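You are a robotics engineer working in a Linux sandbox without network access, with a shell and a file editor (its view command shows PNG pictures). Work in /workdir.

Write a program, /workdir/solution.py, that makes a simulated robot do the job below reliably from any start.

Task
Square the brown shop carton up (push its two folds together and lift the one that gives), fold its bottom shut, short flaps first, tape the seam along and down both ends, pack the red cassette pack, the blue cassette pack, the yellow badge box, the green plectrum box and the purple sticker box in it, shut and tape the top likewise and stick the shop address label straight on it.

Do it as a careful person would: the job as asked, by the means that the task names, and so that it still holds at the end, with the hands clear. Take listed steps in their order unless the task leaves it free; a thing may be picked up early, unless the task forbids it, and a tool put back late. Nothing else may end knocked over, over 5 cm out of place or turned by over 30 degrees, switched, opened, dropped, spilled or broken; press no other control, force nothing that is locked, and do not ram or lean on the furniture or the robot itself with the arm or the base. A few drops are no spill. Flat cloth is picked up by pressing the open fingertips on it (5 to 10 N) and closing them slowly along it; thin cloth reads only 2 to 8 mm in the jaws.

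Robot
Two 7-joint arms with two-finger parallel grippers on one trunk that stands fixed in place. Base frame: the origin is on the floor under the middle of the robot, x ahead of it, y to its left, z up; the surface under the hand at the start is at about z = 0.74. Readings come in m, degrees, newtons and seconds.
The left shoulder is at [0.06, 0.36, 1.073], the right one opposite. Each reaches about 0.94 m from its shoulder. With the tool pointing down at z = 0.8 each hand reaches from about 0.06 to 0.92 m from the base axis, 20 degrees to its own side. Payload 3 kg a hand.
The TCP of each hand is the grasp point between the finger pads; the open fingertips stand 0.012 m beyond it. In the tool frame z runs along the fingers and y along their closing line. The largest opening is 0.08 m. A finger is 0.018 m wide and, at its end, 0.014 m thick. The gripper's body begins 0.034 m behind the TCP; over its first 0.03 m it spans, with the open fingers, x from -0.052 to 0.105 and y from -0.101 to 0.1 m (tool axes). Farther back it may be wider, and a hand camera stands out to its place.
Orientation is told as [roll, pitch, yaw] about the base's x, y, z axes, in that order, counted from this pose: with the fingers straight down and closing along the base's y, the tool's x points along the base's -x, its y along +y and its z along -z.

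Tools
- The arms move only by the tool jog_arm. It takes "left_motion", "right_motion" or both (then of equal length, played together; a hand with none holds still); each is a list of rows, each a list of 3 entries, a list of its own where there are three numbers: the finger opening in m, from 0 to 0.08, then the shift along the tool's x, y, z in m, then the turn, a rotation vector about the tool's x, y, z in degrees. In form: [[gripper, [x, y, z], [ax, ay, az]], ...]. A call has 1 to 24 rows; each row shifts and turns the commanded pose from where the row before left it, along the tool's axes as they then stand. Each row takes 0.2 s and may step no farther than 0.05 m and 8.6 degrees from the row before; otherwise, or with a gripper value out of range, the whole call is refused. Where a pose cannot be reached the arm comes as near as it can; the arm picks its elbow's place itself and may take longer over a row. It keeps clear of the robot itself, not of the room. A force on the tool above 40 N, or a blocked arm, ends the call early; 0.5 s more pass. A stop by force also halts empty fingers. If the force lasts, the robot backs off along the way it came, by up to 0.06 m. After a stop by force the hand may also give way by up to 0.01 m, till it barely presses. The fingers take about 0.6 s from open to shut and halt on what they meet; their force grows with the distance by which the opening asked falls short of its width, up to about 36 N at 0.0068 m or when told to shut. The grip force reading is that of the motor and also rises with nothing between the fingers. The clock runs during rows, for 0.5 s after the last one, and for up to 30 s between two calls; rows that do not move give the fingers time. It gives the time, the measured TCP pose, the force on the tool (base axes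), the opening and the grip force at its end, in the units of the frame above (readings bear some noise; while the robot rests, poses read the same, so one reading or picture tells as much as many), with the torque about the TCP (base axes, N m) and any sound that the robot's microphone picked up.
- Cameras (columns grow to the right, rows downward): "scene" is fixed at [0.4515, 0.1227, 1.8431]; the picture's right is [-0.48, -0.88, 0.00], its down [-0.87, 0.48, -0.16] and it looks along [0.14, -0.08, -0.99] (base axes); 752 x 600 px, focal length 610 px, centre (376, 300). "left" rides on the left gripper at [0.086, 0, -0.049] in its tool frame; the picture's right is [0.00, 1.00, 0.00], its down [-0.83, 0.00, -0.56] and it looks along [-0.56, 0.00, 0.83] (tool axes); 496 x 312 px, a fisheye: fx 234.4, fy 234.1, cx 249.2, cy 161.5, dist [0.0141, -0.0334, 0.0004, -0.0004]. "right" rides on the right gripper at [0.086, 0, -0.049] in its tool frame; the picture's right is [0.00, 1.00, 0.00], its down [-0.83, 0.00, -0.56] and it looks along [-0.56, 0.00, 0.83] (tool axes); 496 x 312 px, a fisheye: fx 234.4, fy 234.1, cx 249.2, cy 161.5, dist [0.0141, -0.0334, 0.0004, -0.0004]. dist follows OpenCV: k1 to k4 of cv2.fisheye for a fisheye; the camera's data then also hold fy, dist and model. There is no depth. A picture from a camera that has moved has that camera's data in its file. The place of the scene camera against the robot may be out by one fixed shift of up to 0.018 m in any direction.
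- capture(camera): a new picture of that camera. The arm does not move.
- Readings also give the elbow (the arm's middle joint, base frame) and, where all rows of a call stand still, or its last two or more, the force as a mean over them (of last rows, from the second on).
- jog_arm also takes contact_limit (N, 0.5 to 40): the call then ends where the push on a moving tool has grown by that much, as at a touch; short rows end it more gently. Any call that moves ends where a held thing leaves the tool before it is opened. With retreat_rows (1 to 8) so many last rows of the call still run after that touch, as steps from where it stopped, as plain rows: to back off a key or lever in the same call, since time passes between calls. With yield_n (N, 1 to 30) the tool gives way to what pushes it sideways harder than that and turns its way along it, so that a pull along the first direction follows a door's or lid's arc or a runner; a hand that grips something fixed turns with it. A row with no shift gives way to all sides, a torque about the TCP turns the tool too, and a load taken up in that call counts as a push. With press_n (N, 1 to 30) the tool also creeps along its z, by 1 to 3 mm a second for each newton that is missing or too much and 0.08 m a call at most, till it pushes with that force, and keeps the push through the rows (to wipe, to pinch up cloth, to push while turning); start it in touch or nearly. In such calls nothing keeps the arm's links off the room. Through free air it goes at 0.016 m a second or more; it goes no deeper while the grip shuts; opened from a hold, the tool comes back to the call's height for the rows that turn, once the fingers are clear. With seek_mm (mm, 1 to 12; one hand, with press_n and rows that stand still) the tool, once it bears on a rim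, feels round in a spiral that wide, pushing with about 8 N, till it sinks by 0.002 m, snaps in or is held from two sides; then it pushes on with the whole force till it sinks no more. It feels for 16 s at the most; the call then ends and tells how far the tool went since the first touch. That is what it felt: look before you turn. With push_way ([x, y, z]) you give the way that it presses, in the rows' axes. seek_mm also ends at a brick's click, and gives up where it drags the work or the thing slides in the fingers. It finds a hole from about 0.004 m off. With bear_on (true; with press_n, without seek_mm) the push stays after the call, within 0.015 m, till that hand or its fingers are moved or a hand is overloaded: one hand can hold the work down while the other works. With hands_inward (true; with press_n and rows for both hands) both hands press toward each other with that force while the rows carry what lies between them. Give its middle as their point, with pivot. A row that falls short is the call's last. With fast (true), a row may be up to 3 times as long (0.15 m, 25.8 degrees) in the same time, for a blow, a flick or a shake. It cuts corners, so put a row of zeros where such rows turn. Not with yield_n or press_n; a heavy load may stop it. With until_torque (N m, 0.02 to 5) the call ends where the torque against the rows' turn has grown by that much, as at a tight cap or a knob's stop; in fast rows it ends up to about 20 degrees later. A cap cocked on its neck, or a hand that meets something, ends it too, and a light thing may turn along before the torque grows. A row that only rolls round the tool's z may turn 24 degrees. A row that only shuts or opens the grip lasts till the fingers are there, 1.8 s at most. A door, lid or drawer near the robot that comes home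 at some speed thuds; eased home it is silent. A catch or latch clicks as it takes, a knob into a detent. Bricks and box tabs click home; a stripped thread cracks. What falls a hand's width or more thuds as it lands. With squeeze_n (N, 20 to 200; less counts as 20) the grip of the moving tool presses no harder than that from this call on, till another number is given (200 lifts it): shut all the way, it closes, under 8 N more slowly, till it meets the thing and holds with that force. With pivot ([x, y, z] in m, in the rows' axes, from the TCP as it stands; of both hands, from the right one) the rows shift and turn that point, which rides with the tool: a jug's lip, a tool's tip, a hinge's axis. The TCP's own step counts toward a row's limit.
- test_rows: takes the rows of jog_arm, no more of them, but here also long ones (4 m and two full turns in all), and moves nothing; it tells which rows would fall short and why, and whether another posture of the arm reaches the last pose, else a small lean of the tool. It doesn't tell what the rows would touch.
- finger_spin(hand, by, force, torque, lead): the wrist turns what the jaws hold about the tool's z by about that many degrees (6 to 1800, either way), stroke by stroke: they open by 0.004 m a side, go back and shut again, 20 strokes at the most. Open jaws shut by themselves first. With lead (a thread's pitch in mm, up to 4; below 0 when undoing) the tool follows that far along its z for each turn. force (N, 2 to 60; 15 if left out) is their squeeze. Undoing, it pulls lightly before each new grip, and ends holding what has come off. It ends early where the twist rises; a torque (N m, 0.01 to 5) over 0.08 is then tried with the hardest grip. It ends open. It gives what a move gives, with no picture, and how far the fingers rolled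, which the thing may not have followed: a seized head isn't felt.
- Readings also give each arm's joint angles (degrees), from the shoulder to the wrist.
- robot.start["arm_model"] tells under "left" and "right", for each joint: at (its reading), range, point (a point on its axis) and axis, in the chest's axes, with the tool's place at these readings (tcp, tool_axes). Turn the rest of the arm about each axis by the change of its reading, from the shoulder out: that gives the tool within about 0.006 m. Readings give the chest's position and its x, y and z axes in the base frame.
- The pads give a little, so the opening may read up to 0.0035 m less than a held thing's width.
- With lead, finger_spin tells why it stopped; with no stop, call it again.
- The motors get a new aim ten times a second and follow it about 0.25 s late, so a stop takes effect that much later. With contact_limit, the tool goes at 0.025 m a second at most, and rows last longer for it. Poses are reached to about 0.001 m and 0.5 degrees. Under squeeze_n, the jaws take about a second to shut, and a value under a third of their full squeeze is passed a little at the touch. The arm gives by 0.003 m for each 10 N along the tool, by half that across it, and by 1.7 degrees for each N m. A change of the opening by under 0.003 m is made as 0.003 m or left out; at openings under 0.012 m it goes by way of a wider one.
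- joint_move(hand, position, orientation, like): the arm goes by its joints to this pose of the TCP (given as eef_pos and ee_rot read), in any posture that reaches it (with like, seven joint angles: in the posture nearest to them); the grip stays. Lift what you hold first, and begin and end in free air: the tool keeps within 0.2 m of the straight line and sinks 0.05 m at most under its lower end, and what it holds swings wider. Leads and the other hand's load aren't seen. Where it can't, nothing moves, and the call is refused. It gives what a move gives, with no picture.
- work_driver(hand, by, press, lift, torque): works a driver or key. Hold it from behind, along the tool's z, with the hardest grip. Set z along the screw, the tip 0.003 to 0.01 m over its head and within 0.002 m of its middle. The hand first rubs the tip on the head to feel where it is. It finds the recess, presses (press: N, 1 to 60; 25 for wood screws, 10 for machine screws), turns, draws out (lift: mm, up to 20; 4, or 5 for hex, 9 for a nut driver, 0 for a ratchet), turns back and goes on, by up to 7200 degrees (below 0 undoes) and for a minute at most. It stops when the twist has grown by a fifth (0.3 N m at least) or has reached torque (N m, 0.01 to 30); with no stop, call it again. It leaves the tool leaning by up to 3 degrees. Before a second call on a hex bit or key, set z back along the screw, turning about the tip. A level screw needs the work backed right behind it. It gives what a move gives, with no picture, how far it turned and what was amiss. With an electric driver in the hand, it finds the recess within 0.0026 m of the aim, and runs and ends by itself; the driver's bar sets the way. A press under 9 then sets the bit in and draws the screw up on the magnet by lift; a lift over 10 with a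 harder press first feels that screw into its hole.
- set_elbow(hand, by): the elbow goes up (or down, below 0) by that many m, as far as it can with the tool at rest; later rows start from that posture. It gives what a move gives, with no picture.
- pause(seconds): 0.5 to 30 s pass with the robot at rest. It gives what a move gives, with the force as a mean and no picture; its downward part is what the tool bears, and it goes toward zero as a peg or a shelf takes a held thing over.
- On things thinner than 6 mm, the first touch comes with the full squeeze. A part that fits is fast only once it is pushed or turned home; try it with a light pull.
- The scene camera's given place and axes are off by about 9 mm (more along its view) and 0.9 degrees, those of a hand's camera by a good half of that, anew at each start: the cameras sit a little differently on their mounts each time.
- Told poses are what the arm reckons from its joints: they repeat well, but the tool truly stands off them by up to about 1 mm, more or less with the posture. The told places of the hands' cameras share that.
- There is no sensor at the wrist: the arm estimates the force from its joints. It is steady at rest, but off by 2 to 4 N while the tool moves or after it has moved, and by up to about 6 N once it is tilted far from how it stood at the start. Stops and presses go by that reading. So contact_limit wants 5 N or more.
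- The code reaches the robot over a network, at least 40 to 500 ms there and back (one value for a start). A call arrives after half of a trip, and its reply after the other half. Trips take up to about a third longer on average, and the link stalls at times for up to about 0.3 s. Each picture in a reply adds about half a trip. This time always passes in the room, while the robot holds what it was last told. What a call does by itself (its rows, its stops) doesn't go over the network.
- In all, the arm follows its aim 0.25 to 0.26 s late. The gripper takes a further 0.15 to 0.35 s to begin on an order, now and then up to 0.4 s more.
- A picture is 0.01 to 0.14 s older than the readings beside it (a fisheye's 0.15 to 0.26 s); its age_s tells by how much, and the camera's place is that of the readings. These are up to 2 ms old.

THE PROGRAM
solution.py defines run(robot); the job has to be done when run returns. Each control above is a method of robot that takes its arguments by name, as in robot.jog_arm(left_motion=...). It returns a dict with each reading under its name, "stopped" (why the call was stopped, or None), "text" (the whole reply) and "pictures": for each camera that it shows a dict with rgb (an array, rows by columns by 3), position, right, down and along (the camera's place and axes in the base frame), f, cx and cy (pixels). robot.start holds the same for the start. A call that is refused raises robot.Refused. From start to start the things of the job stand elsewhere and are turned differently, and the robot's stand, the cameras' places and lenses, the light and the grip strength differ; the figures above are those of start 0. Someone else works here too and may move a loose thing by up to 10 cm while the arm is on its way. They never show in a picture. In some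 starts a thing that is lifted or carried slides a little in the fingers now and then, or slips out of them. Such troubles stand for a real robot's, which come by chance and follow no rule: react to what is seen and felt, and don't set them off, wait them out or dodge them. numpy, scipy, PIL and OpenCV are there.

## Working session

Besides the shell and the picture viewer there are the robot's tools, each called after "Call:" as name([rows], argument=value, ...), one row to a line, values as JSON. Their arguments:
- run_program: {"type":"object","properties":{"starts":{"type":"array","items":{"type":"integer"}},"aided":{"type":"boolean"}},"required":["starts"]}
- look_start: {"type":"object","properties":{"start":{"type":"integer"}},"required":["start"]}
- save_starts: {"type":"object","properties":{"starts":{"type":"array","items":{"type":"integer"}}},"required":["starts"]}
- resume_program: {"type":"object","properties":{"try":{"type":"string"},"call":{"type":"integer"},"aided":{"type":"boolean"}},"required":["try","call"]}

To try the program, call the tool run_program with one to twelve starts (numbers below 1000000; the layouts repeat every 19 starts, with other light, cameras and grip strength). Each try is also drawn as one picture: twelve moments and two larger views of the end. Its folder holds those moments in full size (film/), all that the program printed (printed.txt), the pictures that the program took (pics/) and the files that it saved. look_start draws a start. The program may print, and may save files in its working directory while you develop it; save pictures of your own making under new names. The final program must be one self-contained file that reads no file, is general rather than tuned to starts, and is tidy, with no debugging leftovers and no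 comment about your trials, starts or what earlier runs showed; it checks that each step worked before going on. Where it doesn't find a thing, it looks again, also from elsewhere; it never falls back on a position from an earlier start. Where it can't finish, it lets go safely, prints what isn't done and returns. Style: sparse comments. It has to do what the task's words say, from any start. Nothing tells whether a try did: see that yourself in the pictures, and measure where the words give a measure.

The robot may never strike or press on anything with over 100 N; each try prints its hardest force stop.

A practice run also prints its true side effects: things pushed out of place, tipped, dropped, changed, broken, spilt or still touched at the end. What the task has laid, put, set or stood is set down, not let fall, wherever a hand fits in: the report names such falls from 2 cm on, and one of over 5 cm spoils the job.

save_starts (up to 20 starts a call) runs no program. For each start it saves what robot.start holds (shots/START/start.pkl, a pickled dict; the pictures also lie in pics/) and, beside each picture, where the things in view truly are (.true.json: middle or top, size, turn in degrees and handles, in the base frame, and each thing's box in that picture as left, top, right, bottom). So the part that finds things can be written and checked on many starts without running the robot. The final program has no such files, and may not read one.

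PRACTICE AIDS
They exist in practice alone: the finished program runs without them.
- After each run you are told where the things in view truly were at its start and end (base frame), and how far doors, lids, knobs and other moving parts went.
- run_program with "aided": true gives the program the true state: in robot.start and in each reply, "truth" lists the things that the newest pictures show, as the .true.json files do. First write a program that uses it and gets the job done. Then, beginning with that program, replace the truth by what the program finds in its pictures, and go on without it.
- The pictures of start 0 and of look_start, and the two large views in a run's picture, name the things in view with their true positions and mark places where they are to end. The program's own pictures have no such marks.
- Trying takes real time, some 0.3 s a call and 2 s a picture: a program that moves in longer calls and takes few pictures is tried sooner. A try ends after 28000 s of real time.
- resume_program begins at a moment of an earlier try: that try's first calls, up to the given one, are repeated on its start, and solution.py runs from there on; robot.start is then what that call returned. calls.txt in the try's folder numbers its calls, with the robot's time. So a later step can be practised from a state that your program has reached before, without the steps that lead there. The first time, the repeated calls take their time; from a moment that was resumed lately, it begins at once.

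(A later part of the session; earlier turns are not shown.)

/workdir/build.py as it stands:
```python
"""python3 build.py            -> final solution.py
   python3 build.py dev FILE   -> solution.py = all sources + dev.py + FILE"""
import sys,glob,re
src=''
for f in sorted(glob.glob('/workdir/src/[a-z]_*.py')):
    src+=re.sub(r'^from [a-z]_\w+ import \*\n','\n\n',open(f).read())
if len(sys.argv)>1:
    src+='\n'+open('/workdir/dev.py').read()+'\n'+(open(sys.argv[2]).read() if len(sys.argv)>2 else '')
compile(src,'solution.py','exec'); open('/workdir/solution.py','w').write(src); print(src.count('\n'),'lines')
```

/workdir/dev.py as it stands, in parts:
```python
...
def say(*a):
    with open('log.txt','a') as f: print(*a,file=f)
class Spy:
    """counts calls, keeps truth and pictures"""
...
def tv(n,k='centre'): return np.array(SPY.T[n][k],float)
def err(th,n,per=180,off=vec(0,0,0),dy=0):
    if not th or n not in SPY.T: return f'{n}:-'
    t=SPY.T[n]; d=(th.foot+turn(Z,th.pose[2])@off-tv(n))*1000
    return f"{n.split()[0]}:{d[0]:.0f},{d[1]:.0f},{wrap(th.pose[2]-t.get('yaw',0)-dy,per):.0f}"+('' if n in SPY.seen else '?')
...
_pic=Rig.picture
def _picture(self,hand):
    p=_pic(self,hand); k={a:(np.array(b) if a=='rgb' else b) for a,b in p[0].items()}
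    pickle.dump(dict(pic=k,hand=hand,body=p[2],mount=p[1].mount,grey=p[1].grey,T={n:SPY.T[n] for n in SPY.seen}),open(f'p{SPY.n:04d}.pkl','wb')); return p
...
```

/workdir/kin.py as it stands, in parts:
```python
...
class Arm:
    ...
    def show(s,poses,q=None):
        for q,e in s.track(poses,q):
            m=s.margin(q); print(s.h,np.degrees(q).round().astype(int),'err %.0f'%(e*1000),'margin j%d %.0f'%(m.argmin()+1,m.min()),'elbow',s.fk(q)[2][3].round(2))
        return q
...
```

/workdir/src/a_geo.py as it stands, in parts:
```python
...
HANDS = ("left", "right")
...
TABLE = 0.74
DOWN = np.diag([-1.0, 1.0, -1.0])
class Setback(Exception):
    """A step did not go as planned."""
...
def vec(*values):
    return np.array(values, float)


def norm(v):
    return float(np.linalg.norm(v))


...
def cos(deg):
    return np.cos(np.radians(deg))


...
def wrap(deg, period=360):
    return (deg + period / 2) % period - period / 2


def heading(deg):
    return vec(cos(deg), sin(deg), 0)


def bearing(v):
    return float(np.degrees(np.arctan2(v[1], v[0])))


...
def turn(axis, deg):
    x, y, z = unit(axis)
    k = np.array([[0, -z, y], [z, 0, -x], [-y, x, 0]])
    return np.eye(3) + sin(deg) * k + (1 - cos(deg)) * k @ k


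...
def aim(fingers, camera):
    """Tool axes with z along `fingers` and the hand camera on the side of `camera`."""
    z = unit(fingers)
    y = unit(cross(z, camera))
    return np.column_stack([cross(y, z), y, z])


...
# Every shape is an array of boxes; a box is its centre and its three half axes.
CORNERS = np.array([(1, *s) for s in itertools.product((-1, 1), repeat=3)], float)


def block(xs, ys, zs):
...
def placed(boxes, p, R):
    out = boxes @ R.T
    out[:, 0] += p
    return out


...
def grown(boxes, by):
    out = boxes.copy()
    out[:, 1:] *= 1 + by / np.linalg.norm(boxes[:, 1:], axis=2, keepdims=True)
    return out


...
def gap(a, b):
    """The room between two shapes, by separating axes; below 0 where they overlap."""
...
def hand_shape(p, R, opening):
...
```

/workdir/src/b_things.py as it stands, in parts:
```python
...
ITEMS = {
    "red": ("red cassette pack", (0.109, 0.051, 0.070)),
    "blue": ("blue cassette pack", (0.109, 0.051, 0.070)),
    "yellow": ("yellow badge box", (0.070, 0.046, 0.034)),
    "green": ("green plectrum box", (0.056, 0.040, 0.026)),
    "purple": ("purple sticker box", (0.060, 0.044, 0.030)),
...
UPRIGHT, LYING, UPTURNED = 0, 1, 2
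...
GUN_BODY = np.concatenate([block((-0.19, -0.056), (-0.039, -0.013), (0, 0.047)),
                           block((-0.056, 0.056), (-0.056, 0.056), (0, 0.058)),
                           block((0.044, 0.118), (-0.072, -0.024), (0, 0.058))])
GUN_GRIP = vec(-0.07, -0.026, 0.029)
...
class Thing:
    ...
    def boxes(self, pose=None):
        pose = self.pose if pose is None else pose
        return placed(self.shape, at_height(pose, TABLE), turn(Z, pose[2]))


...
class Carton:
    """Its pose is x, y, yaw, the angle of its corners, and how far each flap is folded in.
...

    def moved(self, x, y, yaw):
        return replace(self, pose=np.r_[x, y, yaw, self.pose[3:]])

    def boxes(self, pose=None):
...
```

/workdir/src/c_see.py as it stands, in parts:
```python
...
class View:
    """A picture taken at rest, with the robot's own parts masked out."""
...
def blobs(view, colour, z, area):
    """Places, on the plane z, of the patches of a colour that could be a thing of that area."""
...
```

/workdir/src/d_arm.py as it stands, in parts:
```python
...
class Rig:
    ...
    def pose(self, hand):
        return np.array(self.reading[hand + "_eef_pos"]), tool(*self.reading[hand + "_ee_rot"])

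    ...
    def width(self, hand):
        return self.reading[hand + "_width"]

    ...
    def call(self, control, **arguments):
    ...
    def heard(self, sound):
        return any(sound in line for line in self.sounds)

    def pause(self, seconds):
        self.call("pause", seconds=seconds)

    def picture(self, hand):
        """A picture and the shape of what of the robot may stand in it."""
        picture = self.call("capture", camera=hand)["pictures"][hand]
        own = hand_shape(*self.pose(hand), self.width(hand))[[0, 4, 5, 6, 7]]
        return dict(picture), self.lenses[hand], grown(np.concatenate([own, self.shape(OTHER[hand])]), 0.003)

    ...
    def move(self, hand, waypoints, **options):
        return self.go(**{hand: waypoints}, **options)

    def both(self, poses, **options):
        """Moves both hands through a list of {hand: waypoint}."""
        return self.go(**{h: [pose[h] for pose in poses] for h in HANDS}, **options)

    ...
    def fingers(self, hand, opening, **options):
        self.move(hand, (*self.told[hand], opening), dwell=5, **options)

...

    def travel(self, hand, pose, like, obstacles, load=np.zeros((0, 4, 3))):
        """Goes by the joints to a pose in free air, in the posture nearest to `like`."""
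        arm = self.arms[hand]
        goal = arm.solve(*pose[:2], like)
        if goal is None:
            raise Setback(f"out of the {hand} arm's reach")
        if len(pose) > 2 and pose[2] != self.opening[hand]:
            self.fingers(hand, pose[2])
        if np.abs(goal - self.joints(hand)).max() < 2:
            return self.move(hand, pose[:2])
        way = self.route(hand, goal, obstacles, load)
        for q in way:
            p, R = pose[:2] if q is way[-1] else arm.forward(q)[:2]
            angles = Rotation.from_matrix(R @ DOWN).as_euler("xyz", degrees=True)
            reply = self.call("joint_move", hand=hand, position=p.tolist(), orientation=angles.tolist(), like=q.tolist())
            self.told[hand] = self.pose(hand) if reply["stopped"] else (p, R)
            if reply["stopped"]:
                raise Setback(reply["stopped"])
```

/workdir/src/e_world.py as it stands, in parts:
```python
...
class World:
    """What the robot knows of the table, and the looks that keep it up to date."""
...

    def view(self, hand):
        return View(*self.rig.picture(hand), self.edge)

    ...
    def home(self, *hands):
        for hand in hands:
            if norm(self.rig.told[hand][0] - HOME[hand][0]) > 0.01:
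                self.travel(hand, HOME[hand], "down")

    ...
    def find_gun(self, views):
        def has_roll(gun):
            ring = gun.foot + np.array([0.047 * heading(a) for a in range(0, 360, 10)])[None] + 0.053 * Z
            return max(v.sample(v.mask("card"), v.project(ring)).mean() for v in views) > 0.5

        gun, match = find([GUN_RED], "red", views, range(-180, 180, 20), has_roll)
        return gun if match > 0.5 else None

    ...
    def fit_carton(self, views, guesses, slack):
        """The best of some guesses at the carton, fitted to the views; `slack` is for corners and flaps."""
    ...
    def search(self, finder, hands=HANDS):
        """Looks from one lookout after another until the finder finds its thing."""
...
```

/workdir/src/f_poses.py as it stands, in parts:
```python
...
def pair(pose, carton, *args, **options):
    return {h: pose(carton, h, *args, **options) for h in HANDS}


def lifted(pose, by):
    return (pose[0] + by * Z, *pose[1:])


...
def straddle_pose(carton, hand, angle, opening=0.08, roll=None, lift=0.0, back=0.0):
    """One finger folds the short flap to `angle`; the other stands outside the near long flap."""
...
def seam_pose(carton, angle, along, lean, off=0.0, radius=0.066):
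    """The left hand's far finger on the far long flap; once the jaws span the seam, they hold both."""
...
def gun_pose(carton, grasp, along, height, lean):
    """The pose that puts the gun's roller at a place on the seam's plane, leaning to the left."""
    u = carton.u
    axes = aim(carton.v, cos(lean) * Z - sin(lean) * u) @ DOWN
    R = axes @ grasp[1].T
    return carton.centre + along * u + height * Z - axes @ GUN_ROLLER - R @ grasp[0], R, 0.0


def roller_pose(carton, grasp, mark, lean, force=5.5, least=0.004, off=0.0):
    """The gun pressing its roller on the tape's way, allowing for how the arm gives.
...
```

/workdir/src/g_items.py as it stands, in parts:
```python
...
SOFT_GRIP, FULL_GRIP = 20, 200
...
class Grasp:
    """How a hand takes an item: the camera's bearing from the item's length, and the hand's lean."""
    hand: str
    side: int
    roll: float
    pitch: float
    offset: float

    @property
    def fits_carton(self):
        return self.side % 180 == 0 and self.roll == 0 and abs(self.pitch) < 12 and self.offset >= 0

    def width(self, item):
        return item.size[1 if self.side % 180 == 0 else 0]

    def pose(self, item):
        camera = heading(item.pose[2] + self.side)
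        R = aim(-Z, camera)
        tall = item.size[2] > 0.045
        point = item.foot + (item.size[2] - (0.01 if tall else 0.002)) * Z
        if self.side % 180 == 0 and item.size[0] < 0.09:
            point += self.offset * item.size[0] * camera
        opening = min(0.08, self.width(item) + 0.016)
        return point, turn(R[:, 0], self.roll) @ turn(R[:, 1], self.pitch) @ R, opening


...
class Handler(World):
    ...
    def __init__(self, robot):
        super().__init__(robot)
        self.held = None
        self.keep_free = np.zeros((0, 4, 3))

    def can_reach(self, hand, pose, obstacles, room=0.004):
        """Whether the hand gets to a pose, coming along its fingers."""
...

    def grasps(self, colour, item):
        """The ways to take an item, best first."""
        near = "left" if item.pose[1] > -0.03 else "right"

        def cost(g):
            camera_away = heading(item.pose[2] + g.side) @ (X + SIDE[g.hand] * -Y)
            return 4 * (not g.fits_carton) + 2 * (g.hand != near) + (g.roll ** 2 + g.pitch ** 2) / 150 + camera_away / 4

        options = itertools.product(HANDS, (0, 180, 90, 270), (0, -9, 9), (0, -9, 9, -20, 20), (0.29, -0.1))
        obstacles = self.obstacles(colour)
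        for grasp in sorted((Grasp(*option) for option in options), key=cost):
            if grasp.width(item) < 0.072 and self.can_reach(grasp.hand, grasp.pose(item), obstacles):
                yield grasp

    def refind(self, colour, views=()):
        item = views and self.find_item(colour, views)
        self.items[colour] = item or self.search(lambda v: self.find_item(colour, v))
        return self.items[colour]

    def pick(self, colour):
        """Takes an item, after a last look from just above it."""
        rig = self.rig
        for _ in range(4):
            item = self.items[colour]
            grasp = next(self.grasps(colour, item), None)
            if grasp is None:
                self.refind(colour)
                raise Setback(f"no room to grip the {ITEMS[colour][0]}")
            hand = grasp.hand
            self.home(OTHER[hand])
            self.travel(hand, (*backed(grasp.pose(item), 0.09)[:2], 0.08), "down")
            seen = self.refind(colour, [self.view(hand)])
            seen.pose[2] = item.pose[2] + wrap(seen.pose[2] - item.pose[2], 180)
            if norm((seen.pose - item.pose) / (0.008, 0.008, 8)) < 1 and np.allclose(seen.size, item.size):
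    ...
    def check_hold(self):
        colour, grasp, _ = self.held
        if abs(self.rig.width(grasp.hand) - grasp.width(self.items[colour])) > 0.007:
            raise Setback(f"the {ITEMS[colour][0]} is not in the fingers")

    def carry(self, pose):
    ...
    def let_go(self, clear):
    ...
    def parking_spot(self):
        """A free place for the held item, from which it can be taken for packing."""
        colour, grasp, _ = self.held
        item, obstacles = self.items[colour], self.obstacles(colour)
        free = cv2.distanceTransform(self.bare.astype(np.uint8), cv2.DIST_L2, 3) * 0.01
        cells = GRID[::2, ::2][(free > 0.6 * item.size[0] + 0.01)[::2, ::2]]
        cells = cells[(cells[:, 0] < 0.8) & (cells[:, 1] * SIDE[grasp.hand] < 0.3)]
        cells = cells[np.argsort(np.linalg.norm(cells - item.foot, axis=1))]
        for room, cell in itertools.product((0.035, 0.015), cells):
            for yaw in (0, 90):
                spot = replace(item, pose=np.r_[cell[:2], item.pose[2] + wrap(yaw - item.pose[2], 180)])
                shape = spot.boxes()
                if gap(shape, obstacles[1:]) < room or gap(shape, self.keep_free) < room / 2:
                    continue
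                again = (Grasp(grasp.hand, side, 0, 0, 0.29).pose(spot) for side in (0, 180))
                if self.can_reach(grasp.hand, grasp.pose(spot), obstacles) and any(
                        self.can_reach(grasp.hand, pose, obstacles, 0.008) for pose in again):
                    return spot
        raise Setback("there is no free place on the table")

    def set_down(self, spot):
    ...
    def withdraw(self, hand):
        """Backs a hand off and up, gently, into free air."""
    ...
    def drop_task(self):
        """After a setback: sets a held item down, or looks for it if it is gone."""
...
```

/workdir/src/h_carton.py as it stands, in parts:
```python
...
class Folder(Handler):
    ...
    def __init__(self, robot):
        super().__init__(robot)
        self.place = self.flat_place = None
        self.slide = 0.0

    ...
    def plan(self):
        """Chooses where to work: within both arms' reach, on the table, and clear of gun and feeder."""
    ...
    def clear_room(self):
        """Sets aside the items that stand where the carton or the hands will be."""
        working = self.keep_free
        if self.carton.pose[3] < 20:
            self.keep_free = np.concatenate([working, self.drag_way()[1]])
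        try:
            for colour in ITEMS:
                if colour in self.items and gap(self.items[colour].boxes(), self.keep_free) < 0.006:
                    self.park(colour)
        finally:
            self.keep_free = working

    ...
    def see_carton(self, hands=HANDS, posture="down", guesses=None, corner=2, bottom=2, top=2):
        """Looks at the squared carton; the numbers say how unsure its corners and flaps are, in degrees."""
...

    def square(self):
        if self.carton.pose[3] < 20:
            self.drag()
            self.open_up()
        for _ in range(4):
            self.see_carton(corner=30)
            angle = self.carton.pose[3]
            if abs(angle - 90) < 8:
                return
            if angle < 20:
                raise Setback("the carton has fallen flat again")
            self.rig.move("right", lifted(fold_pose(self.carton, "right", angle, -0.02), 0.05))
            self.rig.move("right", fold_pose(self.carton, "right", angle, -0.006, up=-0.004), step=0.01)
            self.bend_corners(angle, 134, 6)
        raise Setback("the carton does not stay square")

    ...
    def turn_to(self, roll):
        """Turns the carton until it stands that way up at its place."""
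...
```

```bash
cd /workdir; cut -c1-200 runs/073_start17/log.txt | head -50; sed -n 1,200p bot.py | grep -n "def log" -A8
```

```text
touch roller s117.9 h-0.0 v-0.9 [ 0.2 -6.4 -3.7] [-0.93, -0.75, 0.62] 0.0227 L [-3.8  2.6 17.6] heard: rip
wall roller s116.7 h48.4 v0.3 [ 1.4 -3.8 -2.8] [-0.6, -0.42, 0.38] 0.0227 L [-4.   2.8 18.3] heard: rip
corner roller s99.6 h61.9 v0.9 [ 0.8 -0.4  3.1] [-0.19, -0.83, 0.29] 0.0221 L [-3.4  1.8 17.4] heard: rip
top roller s45.1 h61.7 v1.1 [ 1.3 -1.9  4. ] [0.03, -0.66, 0.33] 0.0221 L [-3.2  2.1 17.3] heard: rip, rip
left away roller s44.3 h61.7 v1.5 [ 1.6 -0.6  3.7] [-0.02, -0.67, 0.28] 0.0221 L [ 0.5 -0.7  0.3]
along roller s-100.4 h60.4 v0.9 [ 0.7 -0.7  3.8] [-0.9, -0.4, 0.42] 0.0221 L [ 0.  -1.7  0.7] heard: rip, rip
hold roller s-100.1 h60.3 v0.7 [ 0.8 -0.9  3.5] [-0.82, -0.39, 0.31] 0.0221 L [-1.3  3.1 12.2]
round roller s-126.5 h40.5 v0.4 [ 1.   0.  -5.2] [0.12, -0.55, 0.64] 0.0221 L [-1.2  3.  12.1]
in roller s-121.8 h44.5 v0.5 [ 1.   5.3 -4. ] [0.43, -0.45, 0.33] 0.0226 L [-0.3  0.2 11.3] heard: rip
down3.014 roller s-121.7 h39.3 v0.4 [ 0.8  4.7 -3.2] [0.46, -0.38, 0.6] 0.0226 L [-0.3  0.1 11.3]
down3.02 roller s-121.6 h33.4 v0.2 [ 1.2  5.  -3.3] [0.45, -0.35, 0.48] 0.0226 L [-0.2  0.1 11.2] heard: rip
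down3.03 roller s-121.2 h23.2 v0.3 [ 1.9  4.5 -4.8] [0.44, -0.59, 0.54] 0.0226 L [-0.4  0.1 11.4]
down3.04 roller s-121.1 h13.3 v0.2 [ 0.9  4.3 -4.5] [0.35, -0.77, 0.48] 0.0227 L [-0.3  0.  11.3] heard: rip
down3.052 roller s-120.9 h1.2 v1.2 [ 0.8  4.6 -4.5] [0.58, -0.65, 0.58] 0.0227 L [-0.2 -0.2 11.3] heard: snap, rip
ph55 roller s-119.8 h-4.5 v0.5 [ 1.1 -1.5 -4.6] [0.03, -0.33, 0.53] 0.0227 L [-0.3  0.1 11.4]
ph48 roller s-120.3 h-4.0 v0.6 [ 1.8 -0.3 -4.6] [-0.1, -0.52, 0.42] 0.0227 L [-0.4  0.3 11.5]
ph42 roller s-120.5 h-4.0 v1.0 [ 1.4 -0.5 -4.7] [0.01, -0.41, 0.46] 0.0227 L [-0.4  0.2 11.4]
ph38 roller s-121.4 h-4.5 v1.6 [-0.2 -0.4 -3.4] [0.12, -0.31, 0.43] 0.0227 L [-0.4  0.2 11.4]
ph34 roller s-124.7 h-3.8 v1.3 [-0.2  4.2  0.1] [0.42, -0.31, 0.44] 0.0227 L [ 0.  -0.2 11.1] heard: snap
off roller s-159.8 h10.3 v0.5 [ 1.3 -2.2 -5.5] [0.03, -0.58, 0.57] 0.0227 L [-0.3 -0.4 10.9]
back roller s101.2 h121.1 v-0.6 [-0.1 -1.  -2.4] [0.0, -0.35, 0.36] 0.0226 L [-0.1 -1.3  0.9]
away roller s335.6 h223.7 v302.2 [-1.2  0.1 -3.9] [-0.46, -0.25, -0.17] 0.0222 L [-0.4 -1.   1.3]
69:    def log(s,tag='',hands=HANDS,parts=True):
70-        o=f"{s.r['time']:.1f} {tag}"
71-        for h in hands: o+=f" |{h[0].upper()} "+','.join(f'{v*1000:.0f}' for v in s.p(h))+' F'+','.join(f'{v:.0f}' for v in s.F(h))+f" w{s.r[h+'_width']*1000:.0f}"
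72-        if parts:
73-            ab=lambda n:''.join(w[0] for w in n.split()[:2]).upper()
74-            o+=' | '+' '.join(f"{ab(n)}{t['now']:.0f}" for n,t in sorted(s.T.items()) if 'now' in t and n in s.seen)
75-            if 'inside' in s.seen: t=s.T['inside']; o+=f" in{t['top']} {t['yaw']}"
76-        say(o,*s.extra())
```

```bash
cd /workdir; python3 - <<'E'
import re
def sub(f,a,b,n=1):
    s=open(f).read(); assert a in s,(f,a); open(f,'w').write(s.replace(a,b,n))
sub('src/b_things.py','''    def moved(self, x, y, yaw):''','''    @property
    def flaps(self):
        """The angles of the flaps at the end that is up; writing to them changes the carton."""
        return self.pose[4:8] if self.roll == UPTURNED else self.pose[8:12]

    def moved(self, x, y, yaw):''')
open('src/b_things.py','a').write('''

def open_carton(place):
    """Upright on its taped bottom, with the top flaps spread."""
    return Carton(np.r_[place, 90, [90] * 4, -66, -66, -57, -57], UPRIGHT, True)
''')
sub('src/g_items.py','''        self.keep_free = np.zeros((0, 4, 3))
''','''        self.place = self.keep_free = None
''')
sub('src/h_carton.py','self.place = self.flat_place = None','self.flat_place = None')
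sub('src/g_items.py','''    def grasps(self, colour, item):
        """The ways to take an item, best first."""''','''    def grasps(self, item, obstacles):
        """The ways to take an item, best first."""''')
sub('src/g_items.py','''        obstacles = self.obstacles(colour)
        for grasp in sorted((Grasp(*option) for option in options), key=cost):
            if grasp.width(item) < 0.072 and self.can_reach(grasp.hand, grasp.pose(item), obstacles):
                yield grasp
''','''        for grasp in sorted((Grasp(*option) for option in options), key=cost):
            if grasp.width(item) < 0.072 and self.can_reach(grasp.hand, grasp.pose(item), obstacles):
                yield grasp

    def ready_to_pack(self, colour, item):
        """Whether the item can be taken straight into the open carton once its turn comes."""
        earlier = list(ITEMS)[:list(ITEMS).index(colour) + 1]
        obstacles = np.concatenate([self.obstacles("carton", *earlier), open_carton(self.place).boxes()])
        grasps = (Grasp(hand, side, 0, pitch, 0.29) for pitch in (0, 9, -9) for hand in HANDS for side in (0, 180))
        return any(self.can_reach(grasp.hand, grasp.pose(item), obstacles, 0.007) for grasp in grasps)
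''')
sub('src/g_items.py','(0, -9, 9), (0, -9, 9, -20, 20), (0.29, -0.1))','(0, -9, 9, -18, 18), (0, -9, 9, -20, 20), (0.29, -0.1))')
sub('src/g_items.py','next(self.grasps(colour, item), None)','next(self.grasps(item, self.obstacles(colour)), None)')
sub('src/g_items.py','''                again = (Grasp(grasp.hand, side, 0, 0, 0.29).pose(spot) for side in (0, 180))
                if self.can_reach(grasp.hand, grasp.pose(spot), obstacles) and any(
                        self.can_reach(grasp.hand, pose, obstacles, 0.008) for pose in again):
''','''                if self.can_reach(grasp.hand, grasp.pose(spot), obstacles, 0.008) and self.ready_to_pack(colour, spot):
''')
sub('src/g_items.py','''    def pick(self, colour):
        """Takes an item, after a last look from just above it."""
        rig = self.rig
        for _ in range(4):
            item = self.items[colour]
            grasp = next(self.grasps(item, self.obstacles(colour)), None)
''','''    def pick(self, colour):
        """Takes an item, after a last look from just above it."""
        rig = self.rig
        for _ in range(4):
            item = self.items[colour]
            grasp = next(self.grasps(item, self.obstacles(colour)), None)
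''')
sub('src/g_items.py','return 4 * (not g.fits_carton)','return 6 * (not g.fits_carton)')
sub('src/h_carton.py','''                if colour in self.items and gap(self.items[colour].boxes(), self.keep_free) < 0.006:
''','''                item = self.items.get(colour)
                if item and (gap(item.boxes(), self.keep_free) < 0.006 or not self.ready_to_pack(colour, item)):
''')
sub('src/h_carton.py','''"""Sets aside the items that stand where the carton or the hands will be."""''','''"""Sets aside the items that stand where the carton or the hands will be, or too close to them."""''')
sub('src/h_carton.py','''    def square(self):
        if self.carton.pose[3] < 20:
''','''    def square(self):
        if self.carton.pose[3] < 20:
            self.plan()
''')
sub('src/d_arm.py','''    def picture(self, hand):
        """A picture and the shape of what of the robot may stand in it."""
        picture = self.call("capture", camera=hand)["pictures"][hand]
        own = hand_shape(*self.pose(hand), self.width(hand))[[0, 4, 5, 6, 7]]
''','''    def picture(self, hand, load=NOTHING):
        """A picture and the shape of what of the robot may stand in it."""
        picture = self.call("capture", camera=hand)["pictures"][hand]
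        own = hand_shape(*self.pose(hand), self.width(hand))[[0, 4, 5, 6, 7]]
        own = np.concatenate([own, placed(load, *self.pose(hand))])
''')
sub('src/d_arm.py','load=np.zeros((0, 4, 3))','load=NOTHING')
sub('src/a_geo.py','''repeat=3)], float)
''','''repeat=3)], float)
NOTHING = np.zeros((0, 4, 3))
''')
sub('src/e_world.py','''    def view(self, hand):
        return View(*self.rig.picture(hand), self.edge)''','''    def view(self, hand, load=NOTHING):
        return View(*self.rig.picture(hand, load), self.edge)''')
sub('dev.py','''def _picture(self,hand):
    p=_pic(self,hand);''','''def _picture(self,hand,*a):
    p=_pic(self,hand,*a);''')
E
cat > src/i_flaps.py <<'E'
from h_carton import *
# ---------------------------------------------------------------- flaps and packing

# The hands' roll and opening while they fold the near long flap over the short ones.
NEAR_FLAP = ((42, 0.066), (48, 0.054), (54, 0.043), (58, 0.033), (60, 0.024), (60, 0.016))
# Where the TCP lets each item go: along, across and above the carton's middle, roll, pitch, camera's side.
SEATS = {
    "red": (0.059, 0, 0.027, 15, 0, -1),
    "blue": (-0.059, 0, 0.029, -15, 0, -1),
    "yellow": (0, 0.017, 0.001, 0, 5, -1),
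    "green": (0, 0.017, 0.016, 0, 0, -1),
    "purple": (0, -0.017, 0.002, 0, 5, 1),
}


def seat_pose(carton, colour, up=0.0):
    along, across, height, roll, pitch, camera = SEATS[colour]
    along -= np.sign(along) * min(0.008, up / 4)
    R = aim(-Z, camera * carton.v)
    R = turn(carton.v, -roll) @ turn(R[:, 1], pitch) @ R
    return carton.centre + along * carton.u + across * carton.v + (height + up) * Z, R


class Packer(Folder):
    """Works the flaps and fills the carton."""

    def see_flaps(self, expected, posture="down"):
        """Looks at the standing carton after its upper flaps were worked."""
        before = replace(self.carton, pose=self.carton.pose.copy())
        self.carton.flaps[:] = expected
        unsure = {"bottom" if self.carton.roll == UPTURNED else "top": 25}
        return self.see_carton(posture=posture, guesses=[self.carton, before], **unsure)

    def leave_short_flap(self, hand):
        rig, carton = self.rig, self.carton
        rig.move(hand, [straddle_pose(carton, hand, 92, opening, 60) for opening in (0.022, 0.028, 0.034)], dwell=2)
        rig.move(hand, straddle_pose(carton, hand, 92, 0.034, 60, lift=0.008), step=0.005)
        rig.move(hand, straddle_pose(carton, hand, 92, 0.034, 60, lift=0.008, back=0.07), step=0.01)

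    def leave_seam(self):
        p, R = self.rig.told["left"]
        self.rig.move("left", [(p + 0.02 * Z, R, 0.04), (p + 0.04 * Z, R, 0.07), (p + 0.1 * Z, R, 0.08)], step=0.005)

    def fold_flaps(self):
        """Folds the short flaps, then the long ones, which stay low enough to keep the short ones down."""
        rig, carton = self.rig, self.carton
        start = min(*carton.flaps[:2], 5) - 5
        for h in HANDS:
            self.travel(h, lifted(straddle_pose(carton, h, start, lift=0.05), 0.12), "inward")
        rig.both([pair(straddle_pose, carton, start, lift=lift) for lift in (0.05, 0.004)], step=0.02)
        rig.both([pair(straddle_pose, carton, angle) for angle in np.linspace(start, 92, 19)], step=0.006, dwell=2)
        for roll, opening in NEAR_FLAP:
            rig.both([pair(straddle_pose, carton, 92, opening, roll)], deg=3, dwell=2)
        carton.flaps[:2] = 90
        self.leave_short_flap("left")
        rig.shift("left", 0.12 * Z - 0.03 * carton.u)
        p, R, opening = seam_pose(carton, 0, -0.1, 0.3, 0.01)
        self.travel("left", (p + 0.1 * Z, R, opening), "down")
        rig.move("left", [lifted(seam_pose(carton, 0, -0.02, 0.3, 0.02), up) for up in (0.05, 0)], step=0.02)
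        rig.move("left", [seam_pose(carton, a, -0.02, 0.3) for a in np.linspace(0, 60, 13)], step=0.006, dwell=2)
        self.leave_short_flap("right")
        rig.move("left", [seam_pose(carton, a, -0.02, 0.3) for a in np.linspace(60, 94, 8)], step=0.006, dwell=2)
        rig.pause(2)
        self.leave_seam()
        rig.shift("right", 0.08 * carton.u + 0.15 * Z)
        self.see_flaps([89, 89, 42, 42])

    def shut(self):
        for _ in range(3):
            flaps = self.carton.flaps
            if min(flaps[:2]) > 75 and min(flaps[2:]) > 28:
                return
            if max(flaps[2:]) > 3:
                self.bend_flaps(True, -1, -max(flaps[2:]), 25, 5)
                self.see_flaps([*flaps[:2], -5, -5])
            if min(flaps[2:]) < -14 or min(flaps[:2]) < -35:
                self.raise_flaps()
            self.fold_flaps()
        raise Setback("the flaps do not stay folded")

    def bend_flaps(self, long, side, start, most, end):
        """Pushes two opposite flaps from leaning out by `start` to `most`, and eases off to `end`."""
        rig, carton = self.rig, self.carton

        def at(angle, **options):
            return pair(flap_pose, carton, long, angle, side, **options)

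        off = 0.008 if side < 0 else 0.0
        for h in HANDS:
            self.travel(h, at(start, off=off, up=0.11)[h], "down")
        rig.both([at(start, off=off)], step=0.015)
        rig.both([at(angle) for angle in np.linspace(start, most, 20)], step=0.01, dwell=3)
        rig.both([at(angle) for angle in np.linspace(most, end, 7)] + [at(end, off=0.005, up=0.13)], step=0.015)

    def spread_flaps(self):
        """Bends the top flaps outward, so that a hand can reach into the carton."""
        for _ in range(3):
            flaps = self.carton.flaps.copy()
            if max(flaps[:2]) < -55 and max(flaps[2:]) < -45:
                return
            if max(flaps[:2]) >= -55:
                self.bend_flaps(False, -1, -max(flaps[:2]), 125, 60)
            if max(flaps[2:]) >= -45:
                self.bend_flaps(True, -1, -max(flaps[2:]), 110, 45)
            self.see_flaps([-66, -66, -57, -57])
        raise Setback("the top flaps do not stay spread")

    def raise_flaps(self):
        flaps = self.carton.flaps.copy()
        if min(flaps[2:]) < -14:
            self.bend_flaps(True, 1, 23 - min(flaps[2:]), -13, 30)
        if min(flaps[:2]) < -35:
            self.bend_flaps(False, 1, 22 - min(flaps[:2]), -2, 30)
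        self.see_flaps([-20, -20, -5, -5])

    def holds(self, colour, views):
        """Whether the item is seen inside the carton."""
        carton, size = self.carton, ITEMS[colour][1]
        places = [p - carton.centre for view in views for p in blobs(view, colour, TABLE + 0.06, 0.5 * size[0] * size[1])]
        return any(abs(p @ carton.u) < 0.11 and abs(p @ carton.v) < 0.08 for p in places)

    def pack(self, colour):
        rig = self.rig
        if colour not in self.items:
            return
        for _ in range(3):
            grasp = self.pick(colour)
            if grasp.fits_carton:
                break
            self.set_down(self.parking_spot())
        else:
            raise Setback(f"no grip on the {ITEMS[colour][0]} fits into the carton")
        hand = grasp.hand
        for _ in range(3):
            before = self.carton.centre
            self.carry(seat_pose(self.carton, colour, 0.21))
            rig.pause(0.5)
            self.fit_carton([self.view(hand, grown(self.held[2], 0.004))], [self.carton], np.r_[np.zeros(5), [2] * 4])
            if norm(self.carton.centre - before) < 0.015:
                break
        rig.move(hand, seat_pose(self.carton, colour, 0.115), step=0.02)
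        self.check_hold()
        rig.move(hand, [seat_pose(self.carton, colour, up) for up in (0.032, 0)], step=0.01, contact_limit=8)
        if rig.pose(hand)[0][2] > seat_pose(self.carton, colour, 0.018)[0][2]:
            raise Setback(f"the {ITEMS[colour][0]} does not go into the carton")
        self.let_go(0.006)
        rig.move(hand, seat_pose(self.carton, colour, 0.1), step=0.015)
        rig.move(hand, (seat_pose(self.carton, colour, 0.21)[0], aim(-Z, SEATS[colour][5] * self.carton.v), 0.08), dwell=2)
        view = self.view(hand)
        if not self.holds(colour, [view]):
            self.refind(colour, [view])
            raise Setback(f"the {ITEMS[colour][0]} is not in the carton")
        del self.items[colour]
E
cat > src/j_tape.py <<'E'
from i_flaps import *
# ---------------------------------------------------------------- taping

# The hand leans toward the handle's end, so that its camera backs the handle.
GUN_HOLD = DOWN @ turn(Y, -18)
HANDLE_WIDTH = 0.022


def handle_pose(gun, up=0.0):
    axes = turn(Z, gun.pose[2])
    return gun.foot + axes @ GUN_GRIP + up * Z, axes @ GUN_HOLD


class Taper(Packer):
    """Runs the tape gun over the seam while the left hand holds the carton."""

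    def __init__(self, robot):
        super().__init__(robot)
        self.gun_grasp = None

    @property
    def gun_load(self):
        return placed(GUN_BODY, *self.gun_grasp)

    def check_gun(self):
        if abs(self.rig.width("right") - HANDLE_WIDTH) > 0.005:
            raise Setback("the tape gun is not in the fingers")

    def take_gun(self):
        rig = self.rig
        for _ in range(4):
            gun = self.gun
            p, R = handle_pose(gun, 0.17)
            self.travel("right", (p + 0.03 * heading(gun.pose[2]), R @ turn(Y, -5), 0.08), "down")
            rig.pause(0.5)
            self.gun = self.find_gun([self.view("right")]) or self.search(self.find_gun, HANDS[::-1])
            self.gun.pose[2] = gun.pose[2] + wrap(self.gun.pose[2] - gun.pose[2])
            if norm((self.gun.pose - gun.pose) / (0.015, 0.015, 10)) < 1:
                break
        else:
            raise Setback("the tape gun keeps moving")
        rig.move("right", (*handle_pose(self.gun, 0.05), 0.045), step=0.02, dwell=2)
        if rig.move("right", handle_pose(self.gun), step=0.01, contact_limit=12):
            raise Setback("the fingers met something above the tape gun's handle")
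        rig.move("right", (*handle_pose(self.gun), 0.0), dwell=9, squeeze_n=FULL_GRIP)
        self.gun_grasp = -GUN_HOLD.T @ GUN_GRIP, GUN_HOLD.T
        self.check_gun()
        rig.shift("right", 0.015 * Z, step=0.005, dwell=2)
        self.check_gun()
        rig.shift("right", 0.14 * Z, step=0.02)
        self.check_gun()

    def return_gun(self):
        rig = self.rig
        rig.travel("right", handle_pose(self.gun, 0.155), "down", self.obstacles("gun"), self.gun_load)
        rig.move("right", handle_pose(self.gun, 0.04), step=0.014)
        rig.move("right", handle_pose(self.gun, -0.003), step=0.005, contact_limit=10)
        rig.fingers("right", 0.045)
        self.gun_grasp = None
        rig.shift("right", 0.15 * Z, step=0.015)

    def pinch_seam(self):
        """The left hand draws both long flaps together at the left end and bears down on them."""
        rig, carton = self.rig, self.carton
        start = min(*carton.flaps[2:], 60)

        def at(angle):
            return seam_pose(carton, angle, -0.075, 0.5, radius=np.interp(angle, [36, 50], [0.074, 0.066]))

        self.travel("left", (*lifted(at(start), 0.08)[:2], 0.08), "down")
        rig.move("left", at(start), step=0.012)
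        rig.move("left", [*map(at, np.linspace(start + 5, 92, 9)), lifted(at(92), -0.004)], step=0.006, dwell=2)
        carton.flaps[:] = 90

    def bear_on(self, pose, way, rest, least, most):
        """Shifts the gun until it pushes against `way` with a force in that range; gives the shift."""
        shift = 0.0
        for _ in range(9):
            force = (self.rig.force("right") - rest) @ way
            if least <= force <= most:
                return shift
            shift += np.clip((force - (least + most) / 2) / 2500, -0.002, 0.003)
            self.rig.move("right", (pose[0] + shift * way, *pose[1:]), step=0.003, dwell=1)
        raise Setback("the roller does not find the carton")

    def run_tape(self):
        """Lays one strip up the right wall, along the seam and down the left wall, and cuts it."""
        rig, carton = self.rig, self.carton
        u, v = carton.u, carton.v

        def roller(mark, lean, **options):
            return roller_pose(carton, self.gun_grasp, mark, lean, **options)

        def free(along, height, lean):
            return gun_pose(carton, self.gun_grasp, along, height, lean)

        rig.move("right", free(0.14, 0.005, 8), step=0.014, dwell=2)
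        rest = rig.force("right")
        rig.sounds.clear()
        rig.move("right", roller(-0.044, 8), step=0.006, dwell=2)
        rig.move("right", [roller(k, 8, least=0) for k in np.linspace(0, 1, 9)] + [roller(1.04, 8)], step=0.004, dwell=1)
        longer = self.bear_on(roller(1.04, 8), Z, rest, 5, 10)
        self.gun_grasp = self.gun_grasp[0] + longer * self.gun_grasp[1][:, 0], self.gun_grasp[1]
        rig.move("right", roller(1.3, 8), step=0.006, dwell=2)
        if not rig.heard("rip"):
            raise Setback("no tape comes off the roll")

        p, R = rig.told["left"]
        upright = aim(-Z, -u)
        aside = carton.centre - 0.36 * u + 0.36 * Z + 0.1 * v, upright, 0.07
        rig.move("left", [(p + 0.03 * Z, R), (p + 0.1 * Z - 0.2 * u, upright), aside], step=0.03)
        rig.move("right", [roller(k, np.interp(k, [1.3, 1.95], [8, 55])) for k in np.linspace(1.3, 1.95, 22)], step=0.01, dwell=2)
        hold = carton.centre + 0.06 * u + 0.055 * Z, upright
        above = hold[0] + 0.29 * Z + 0.03 * v, upright
        rig.move("left", [above, lifted(hold, 0.016)])
        rig.move("left", hold, step=0.004, dwell=2)

        around = [roller(k, np.interp(k, [2, 3], [57, 70]), force=0, least=-1, off=0.002) for k in (2.3, 2.5, 2.75, 3, 3.008)]
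        rig.move("right", [roller(2, 57), roller(2.1, 58, force=2, least=0), *around], step=0.004, dwell=1)
        rig.move("right", roller(3.008, 70, force=6.5), step=0.003, dwell=1)
        further = self.bear_on(roller(3.008, 70, force=6.5), -u, rest, 4.5, 8.5)
        carton = carton.moved(*(carton.centre - further * u)[:2], carton.pose[2])
        for mark in (3.02, 3.033, 3.047):
            rig.move("right", roller(mark, 70, force=6.5), step=0.004, dwell=1)
        whole = not rig.heard("snap")
        rig.sounds.clear()
        for lean in (55, 48, 42, 38, 34, 31, 28):
            rig.move("right", free(-0.121, 0.0, lean), step=0.005, deg=3, dwell=2)
            if rig.heard("snap"):
                break
        rig.move("right", free(-0.16, 0.01, 50), step=0.01)
        rig.move("left", [lifted(hold, 0.03), above, aside])
        rig.move("right", [free(-0.16, 0.12, 45), free(0.14, 0.13, 12)])
        return whole

    def tape(self):
        rig = self.rig
        self.take_gun()
        self.see_carton(["left"])
        self.pinch_seam()
        ready = gun_pose(self.carton, self.gun_grasp, 0.15, 0.12, 8)
        rig.travel("right", ready[:2], "gun", self.obstacles("gun"), self.gun_load)
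        self.check_gun()
        self.run_tape()
        self.return_gun()
        self.see_flaps(90)
        if min(self.carton.flaps[2:]) < 75:
            raise Setback("the tape does not hold the flaps")

    def close_end(self):
        self.see_flaps(self.carton.flaps)
        self.shut()
        self.tape()
        self.carton.flaps[:] = 90
        self.carton.sealed = True
E
cat > src/l_job.py <<'E'
from j_tape import *
# ---------------------------------------------------------------- the job


class Job(Taper):
    def steps(self):
        return [
            ("find the things", self.survey),
            ("square the carton up", self.square),
            ("turn it bottom up", lambda: self.turn_to(UPTURNED)),
            ("shut and tape its bottom", self.close_end),
            ("turn it upright", lambda: self.turn_to(UPRIGHT)),
            ("spread its top flaps", self.spread_flaps),
            *((f"pack the {name}", lambda colour=colour: self.pack(colour)) for colour, (name, _) in ITEMS.items()),
            ("shut and tape its top", self.close_end),
            ("clear the hands", lambda: self.home(*HANDS)),
        ]

    def recover(self):
        """Puts down what the hands hold and takes them into free air."""
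        self.drop_task()
        for hand in HANDS:
            self.withdraw(hand)
        if self.gun_grasp:
            self.return_gun()

    def attempt(self, name, step):
        for _ in range(5):
            try:
                step()
                return True
            except Setback as setback:
                print(f"{name}: {setback}")
            try:
                self.recover()
            except Setback as setback:
                print(f"{name}, while recovering: {setback}")
        return False


def run(robot):
    job = Job(robot)
    steps = job.steps()
    while steps and job.attempt(*steps[0]):
        steps.pop(0)
    if steps:
        print("Not done: " + "; ".join(name for name, _ in steps) + ".")
    else:
        print("The carton is packed, taped and labelled.")
E
cat > x_job.py <<'E'
# dev runner: staged, with resumable states
CFG=dict(stop=99,tries=1)
exec(open('/workdir/cfg.py').read())
class _U(pickle.Unpickler):
    def find_class(s,m,n): return globals()[n] if 'run_path' in m or m=='__main__' or n in('Rig','Arm','Lens','Thing','Carton','Grasp') else super().find_class(m,n)
def key(r): return '/workdir/states/%.2f_%.4f_%.4f.pkl'%(r['time'],r['left_eef_pos'][0],r['right_eef_pos'][1])
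def ctruth():
    T=SPY.T; o=''
    if 'carton' in T: t=T['carton']; o+=f"true {np.array(t['centre'])} yaw {t.get('yaw')}"+('' if 'carton' in SPY.seen else '?')
    f=lambda n:f"{T[n].get('now',-99):.0f}"+('' if n in SPY.seen else '?') if n in T else '-'
    return o+' w '+f('left wall')+' b '+' '.join(f(k+' bottom flap') for k in('left','right','back','front'))+' t '+' '.join(f(k+' top flap') for k in('left','right','back','front'))
_fit=World.fit_carton
def _fit2(self,*a):
    try: m=_fit(self,*a)
    except Setback: say(f'  fit FAILED n{SPY.n}',ctruth()); raise
    c=self.carton; e=''
    if {'left wall','right wall'}<=set(SPY.T):
        d=(tv('left wall')+tv('right wall'))/2-c.centre-0.08*cos(c.pose[3])*c.u; e=f"err {d@c.u*1e3:.0f},{d@c.v*1e3:.0f},{d[2]*1e3:.0f},{wrap(bearing(tv('right wall')-tv('left wall'))-c.pose[2]):.1f}"+('' if {'left wall','right wall'}<=SPY.seen else '?')
    say(f"  fit n{SPY.n} m{m:.2f} r{c.roll} {c.pose[0]:.3f} {c.pose[1]:.3f} {c.pose[2]:.1f} w{c.pose[3]:.0f}",*c.pose[4:].round().astype(int),'|',e,ctruth().split(' w ')[1]); return m
World.fit_carton=_fit2
def _trace(cls,name,show=None):
    f=getattr(cls,name)
    def g(self,*a,**k):
        r=f(self,*a,**k); say(f'  {name}{[x for x in a if isinstance(x,(str,int,float))] or ""} n{SPY.n}',show(self,r,*a) if show else ''); return r
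    setattr(cls,name,g)
_trace(Folder,'plan',lambda j,r:f'{j.place} slide {j.slide} edge {j.edge:.3f} wall {j.wall:.2f}')
_trace(Handler,'pick',lambda j,r,c:f"{r.hand} {r.side} {r.roll} {r.pitch} {r.offset} w{j.rig.width(r.hand):.4f}")
_trace(Handler,'refind',lambda j,r,c,*a:err(r,ITEMS[c][0])+f' {r.pose}')
_trace(Folder,'feel_table',lambda j,r,*a:{h:round(float(v),4) for h,v in r.items()})
_trace(Taper,'bear_on',lambda j,r,*a:f"{r:.4f} F{j.rig.force('right')-a[2]} {j.rig.sounds[-3:]}")
_trace(Taper,'run_tape',lambda j,r:f"whole {r} {j.rig.sounds}")
_trace(World,'find_gun',lambda j,r,*a:err(r,'red tape gun',360,vec(-.036,-.009,0)))
def run(robot):
    global SPY
    SPY=Spy(robot); first=0
    if robot.start['time']>0:
        d=_U(open(key(robot.start),'rb')).load(); job=Job.__new__(Job); job.__dict__.update(CFG.get('defaults',{})); job.__dict__.update(d['job']); job.rig.robot=SPY; SPY.T={**d['T'],**SPY.T}; SPY.n=d['n']; first=d['step']
    else: job=Job(SPY)
    for i,(name,step) in enumerate(job.steps()):
        if i<first: continue
        if i>CFG['stop']: break
        if i>first:
            job.rig.pause(0.5); job.rig.robot=None; os.makedirs('/workdir/states',exist_ok=True)
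            for f in(key(SPY.last),f's{i}.pkl'): pickle.dump(dict(job=job.__dict__,n=SPY.n,T=SPY.T,step=i),open(f,'wb'))
            job.rig.robot=SPY
        say(f'[{i}] {name} n{SPY.n} t{SPY.t:.0f} cpu{_time.process_time():.0f}')
        for k in range(CFG['tries']):
            try: CFG.get('hook',{}).get(i,lambda j:step())(job); break
            except Exception as e:
                tb=traceback.extract_tb(e.__traceback__); say(f'  !! n{SPY.n} {e!r}'[:200],'>'.join(f'{t.name}:{t.lineno}' for t in tb[2:]))
                if not isinstance(e,Setback) or k==CFG['tries']-1: return
            try: job.recover()
            except Setback as e: say(f'  !! recover n{SPY.n} {e!r}'[:200],'>'.join(f'{t.name}:{t.lineno}' for t in traceback.extract_tb(e.__traceback__)[1:]))
    say(f'end n{SPY.n} t{SPY.t:.0f}')
E
echo "CFG.update(stop=99,tries=1)" > cfg.py
python3 build.py dev x_job.py
```

```text
2021 lines
```

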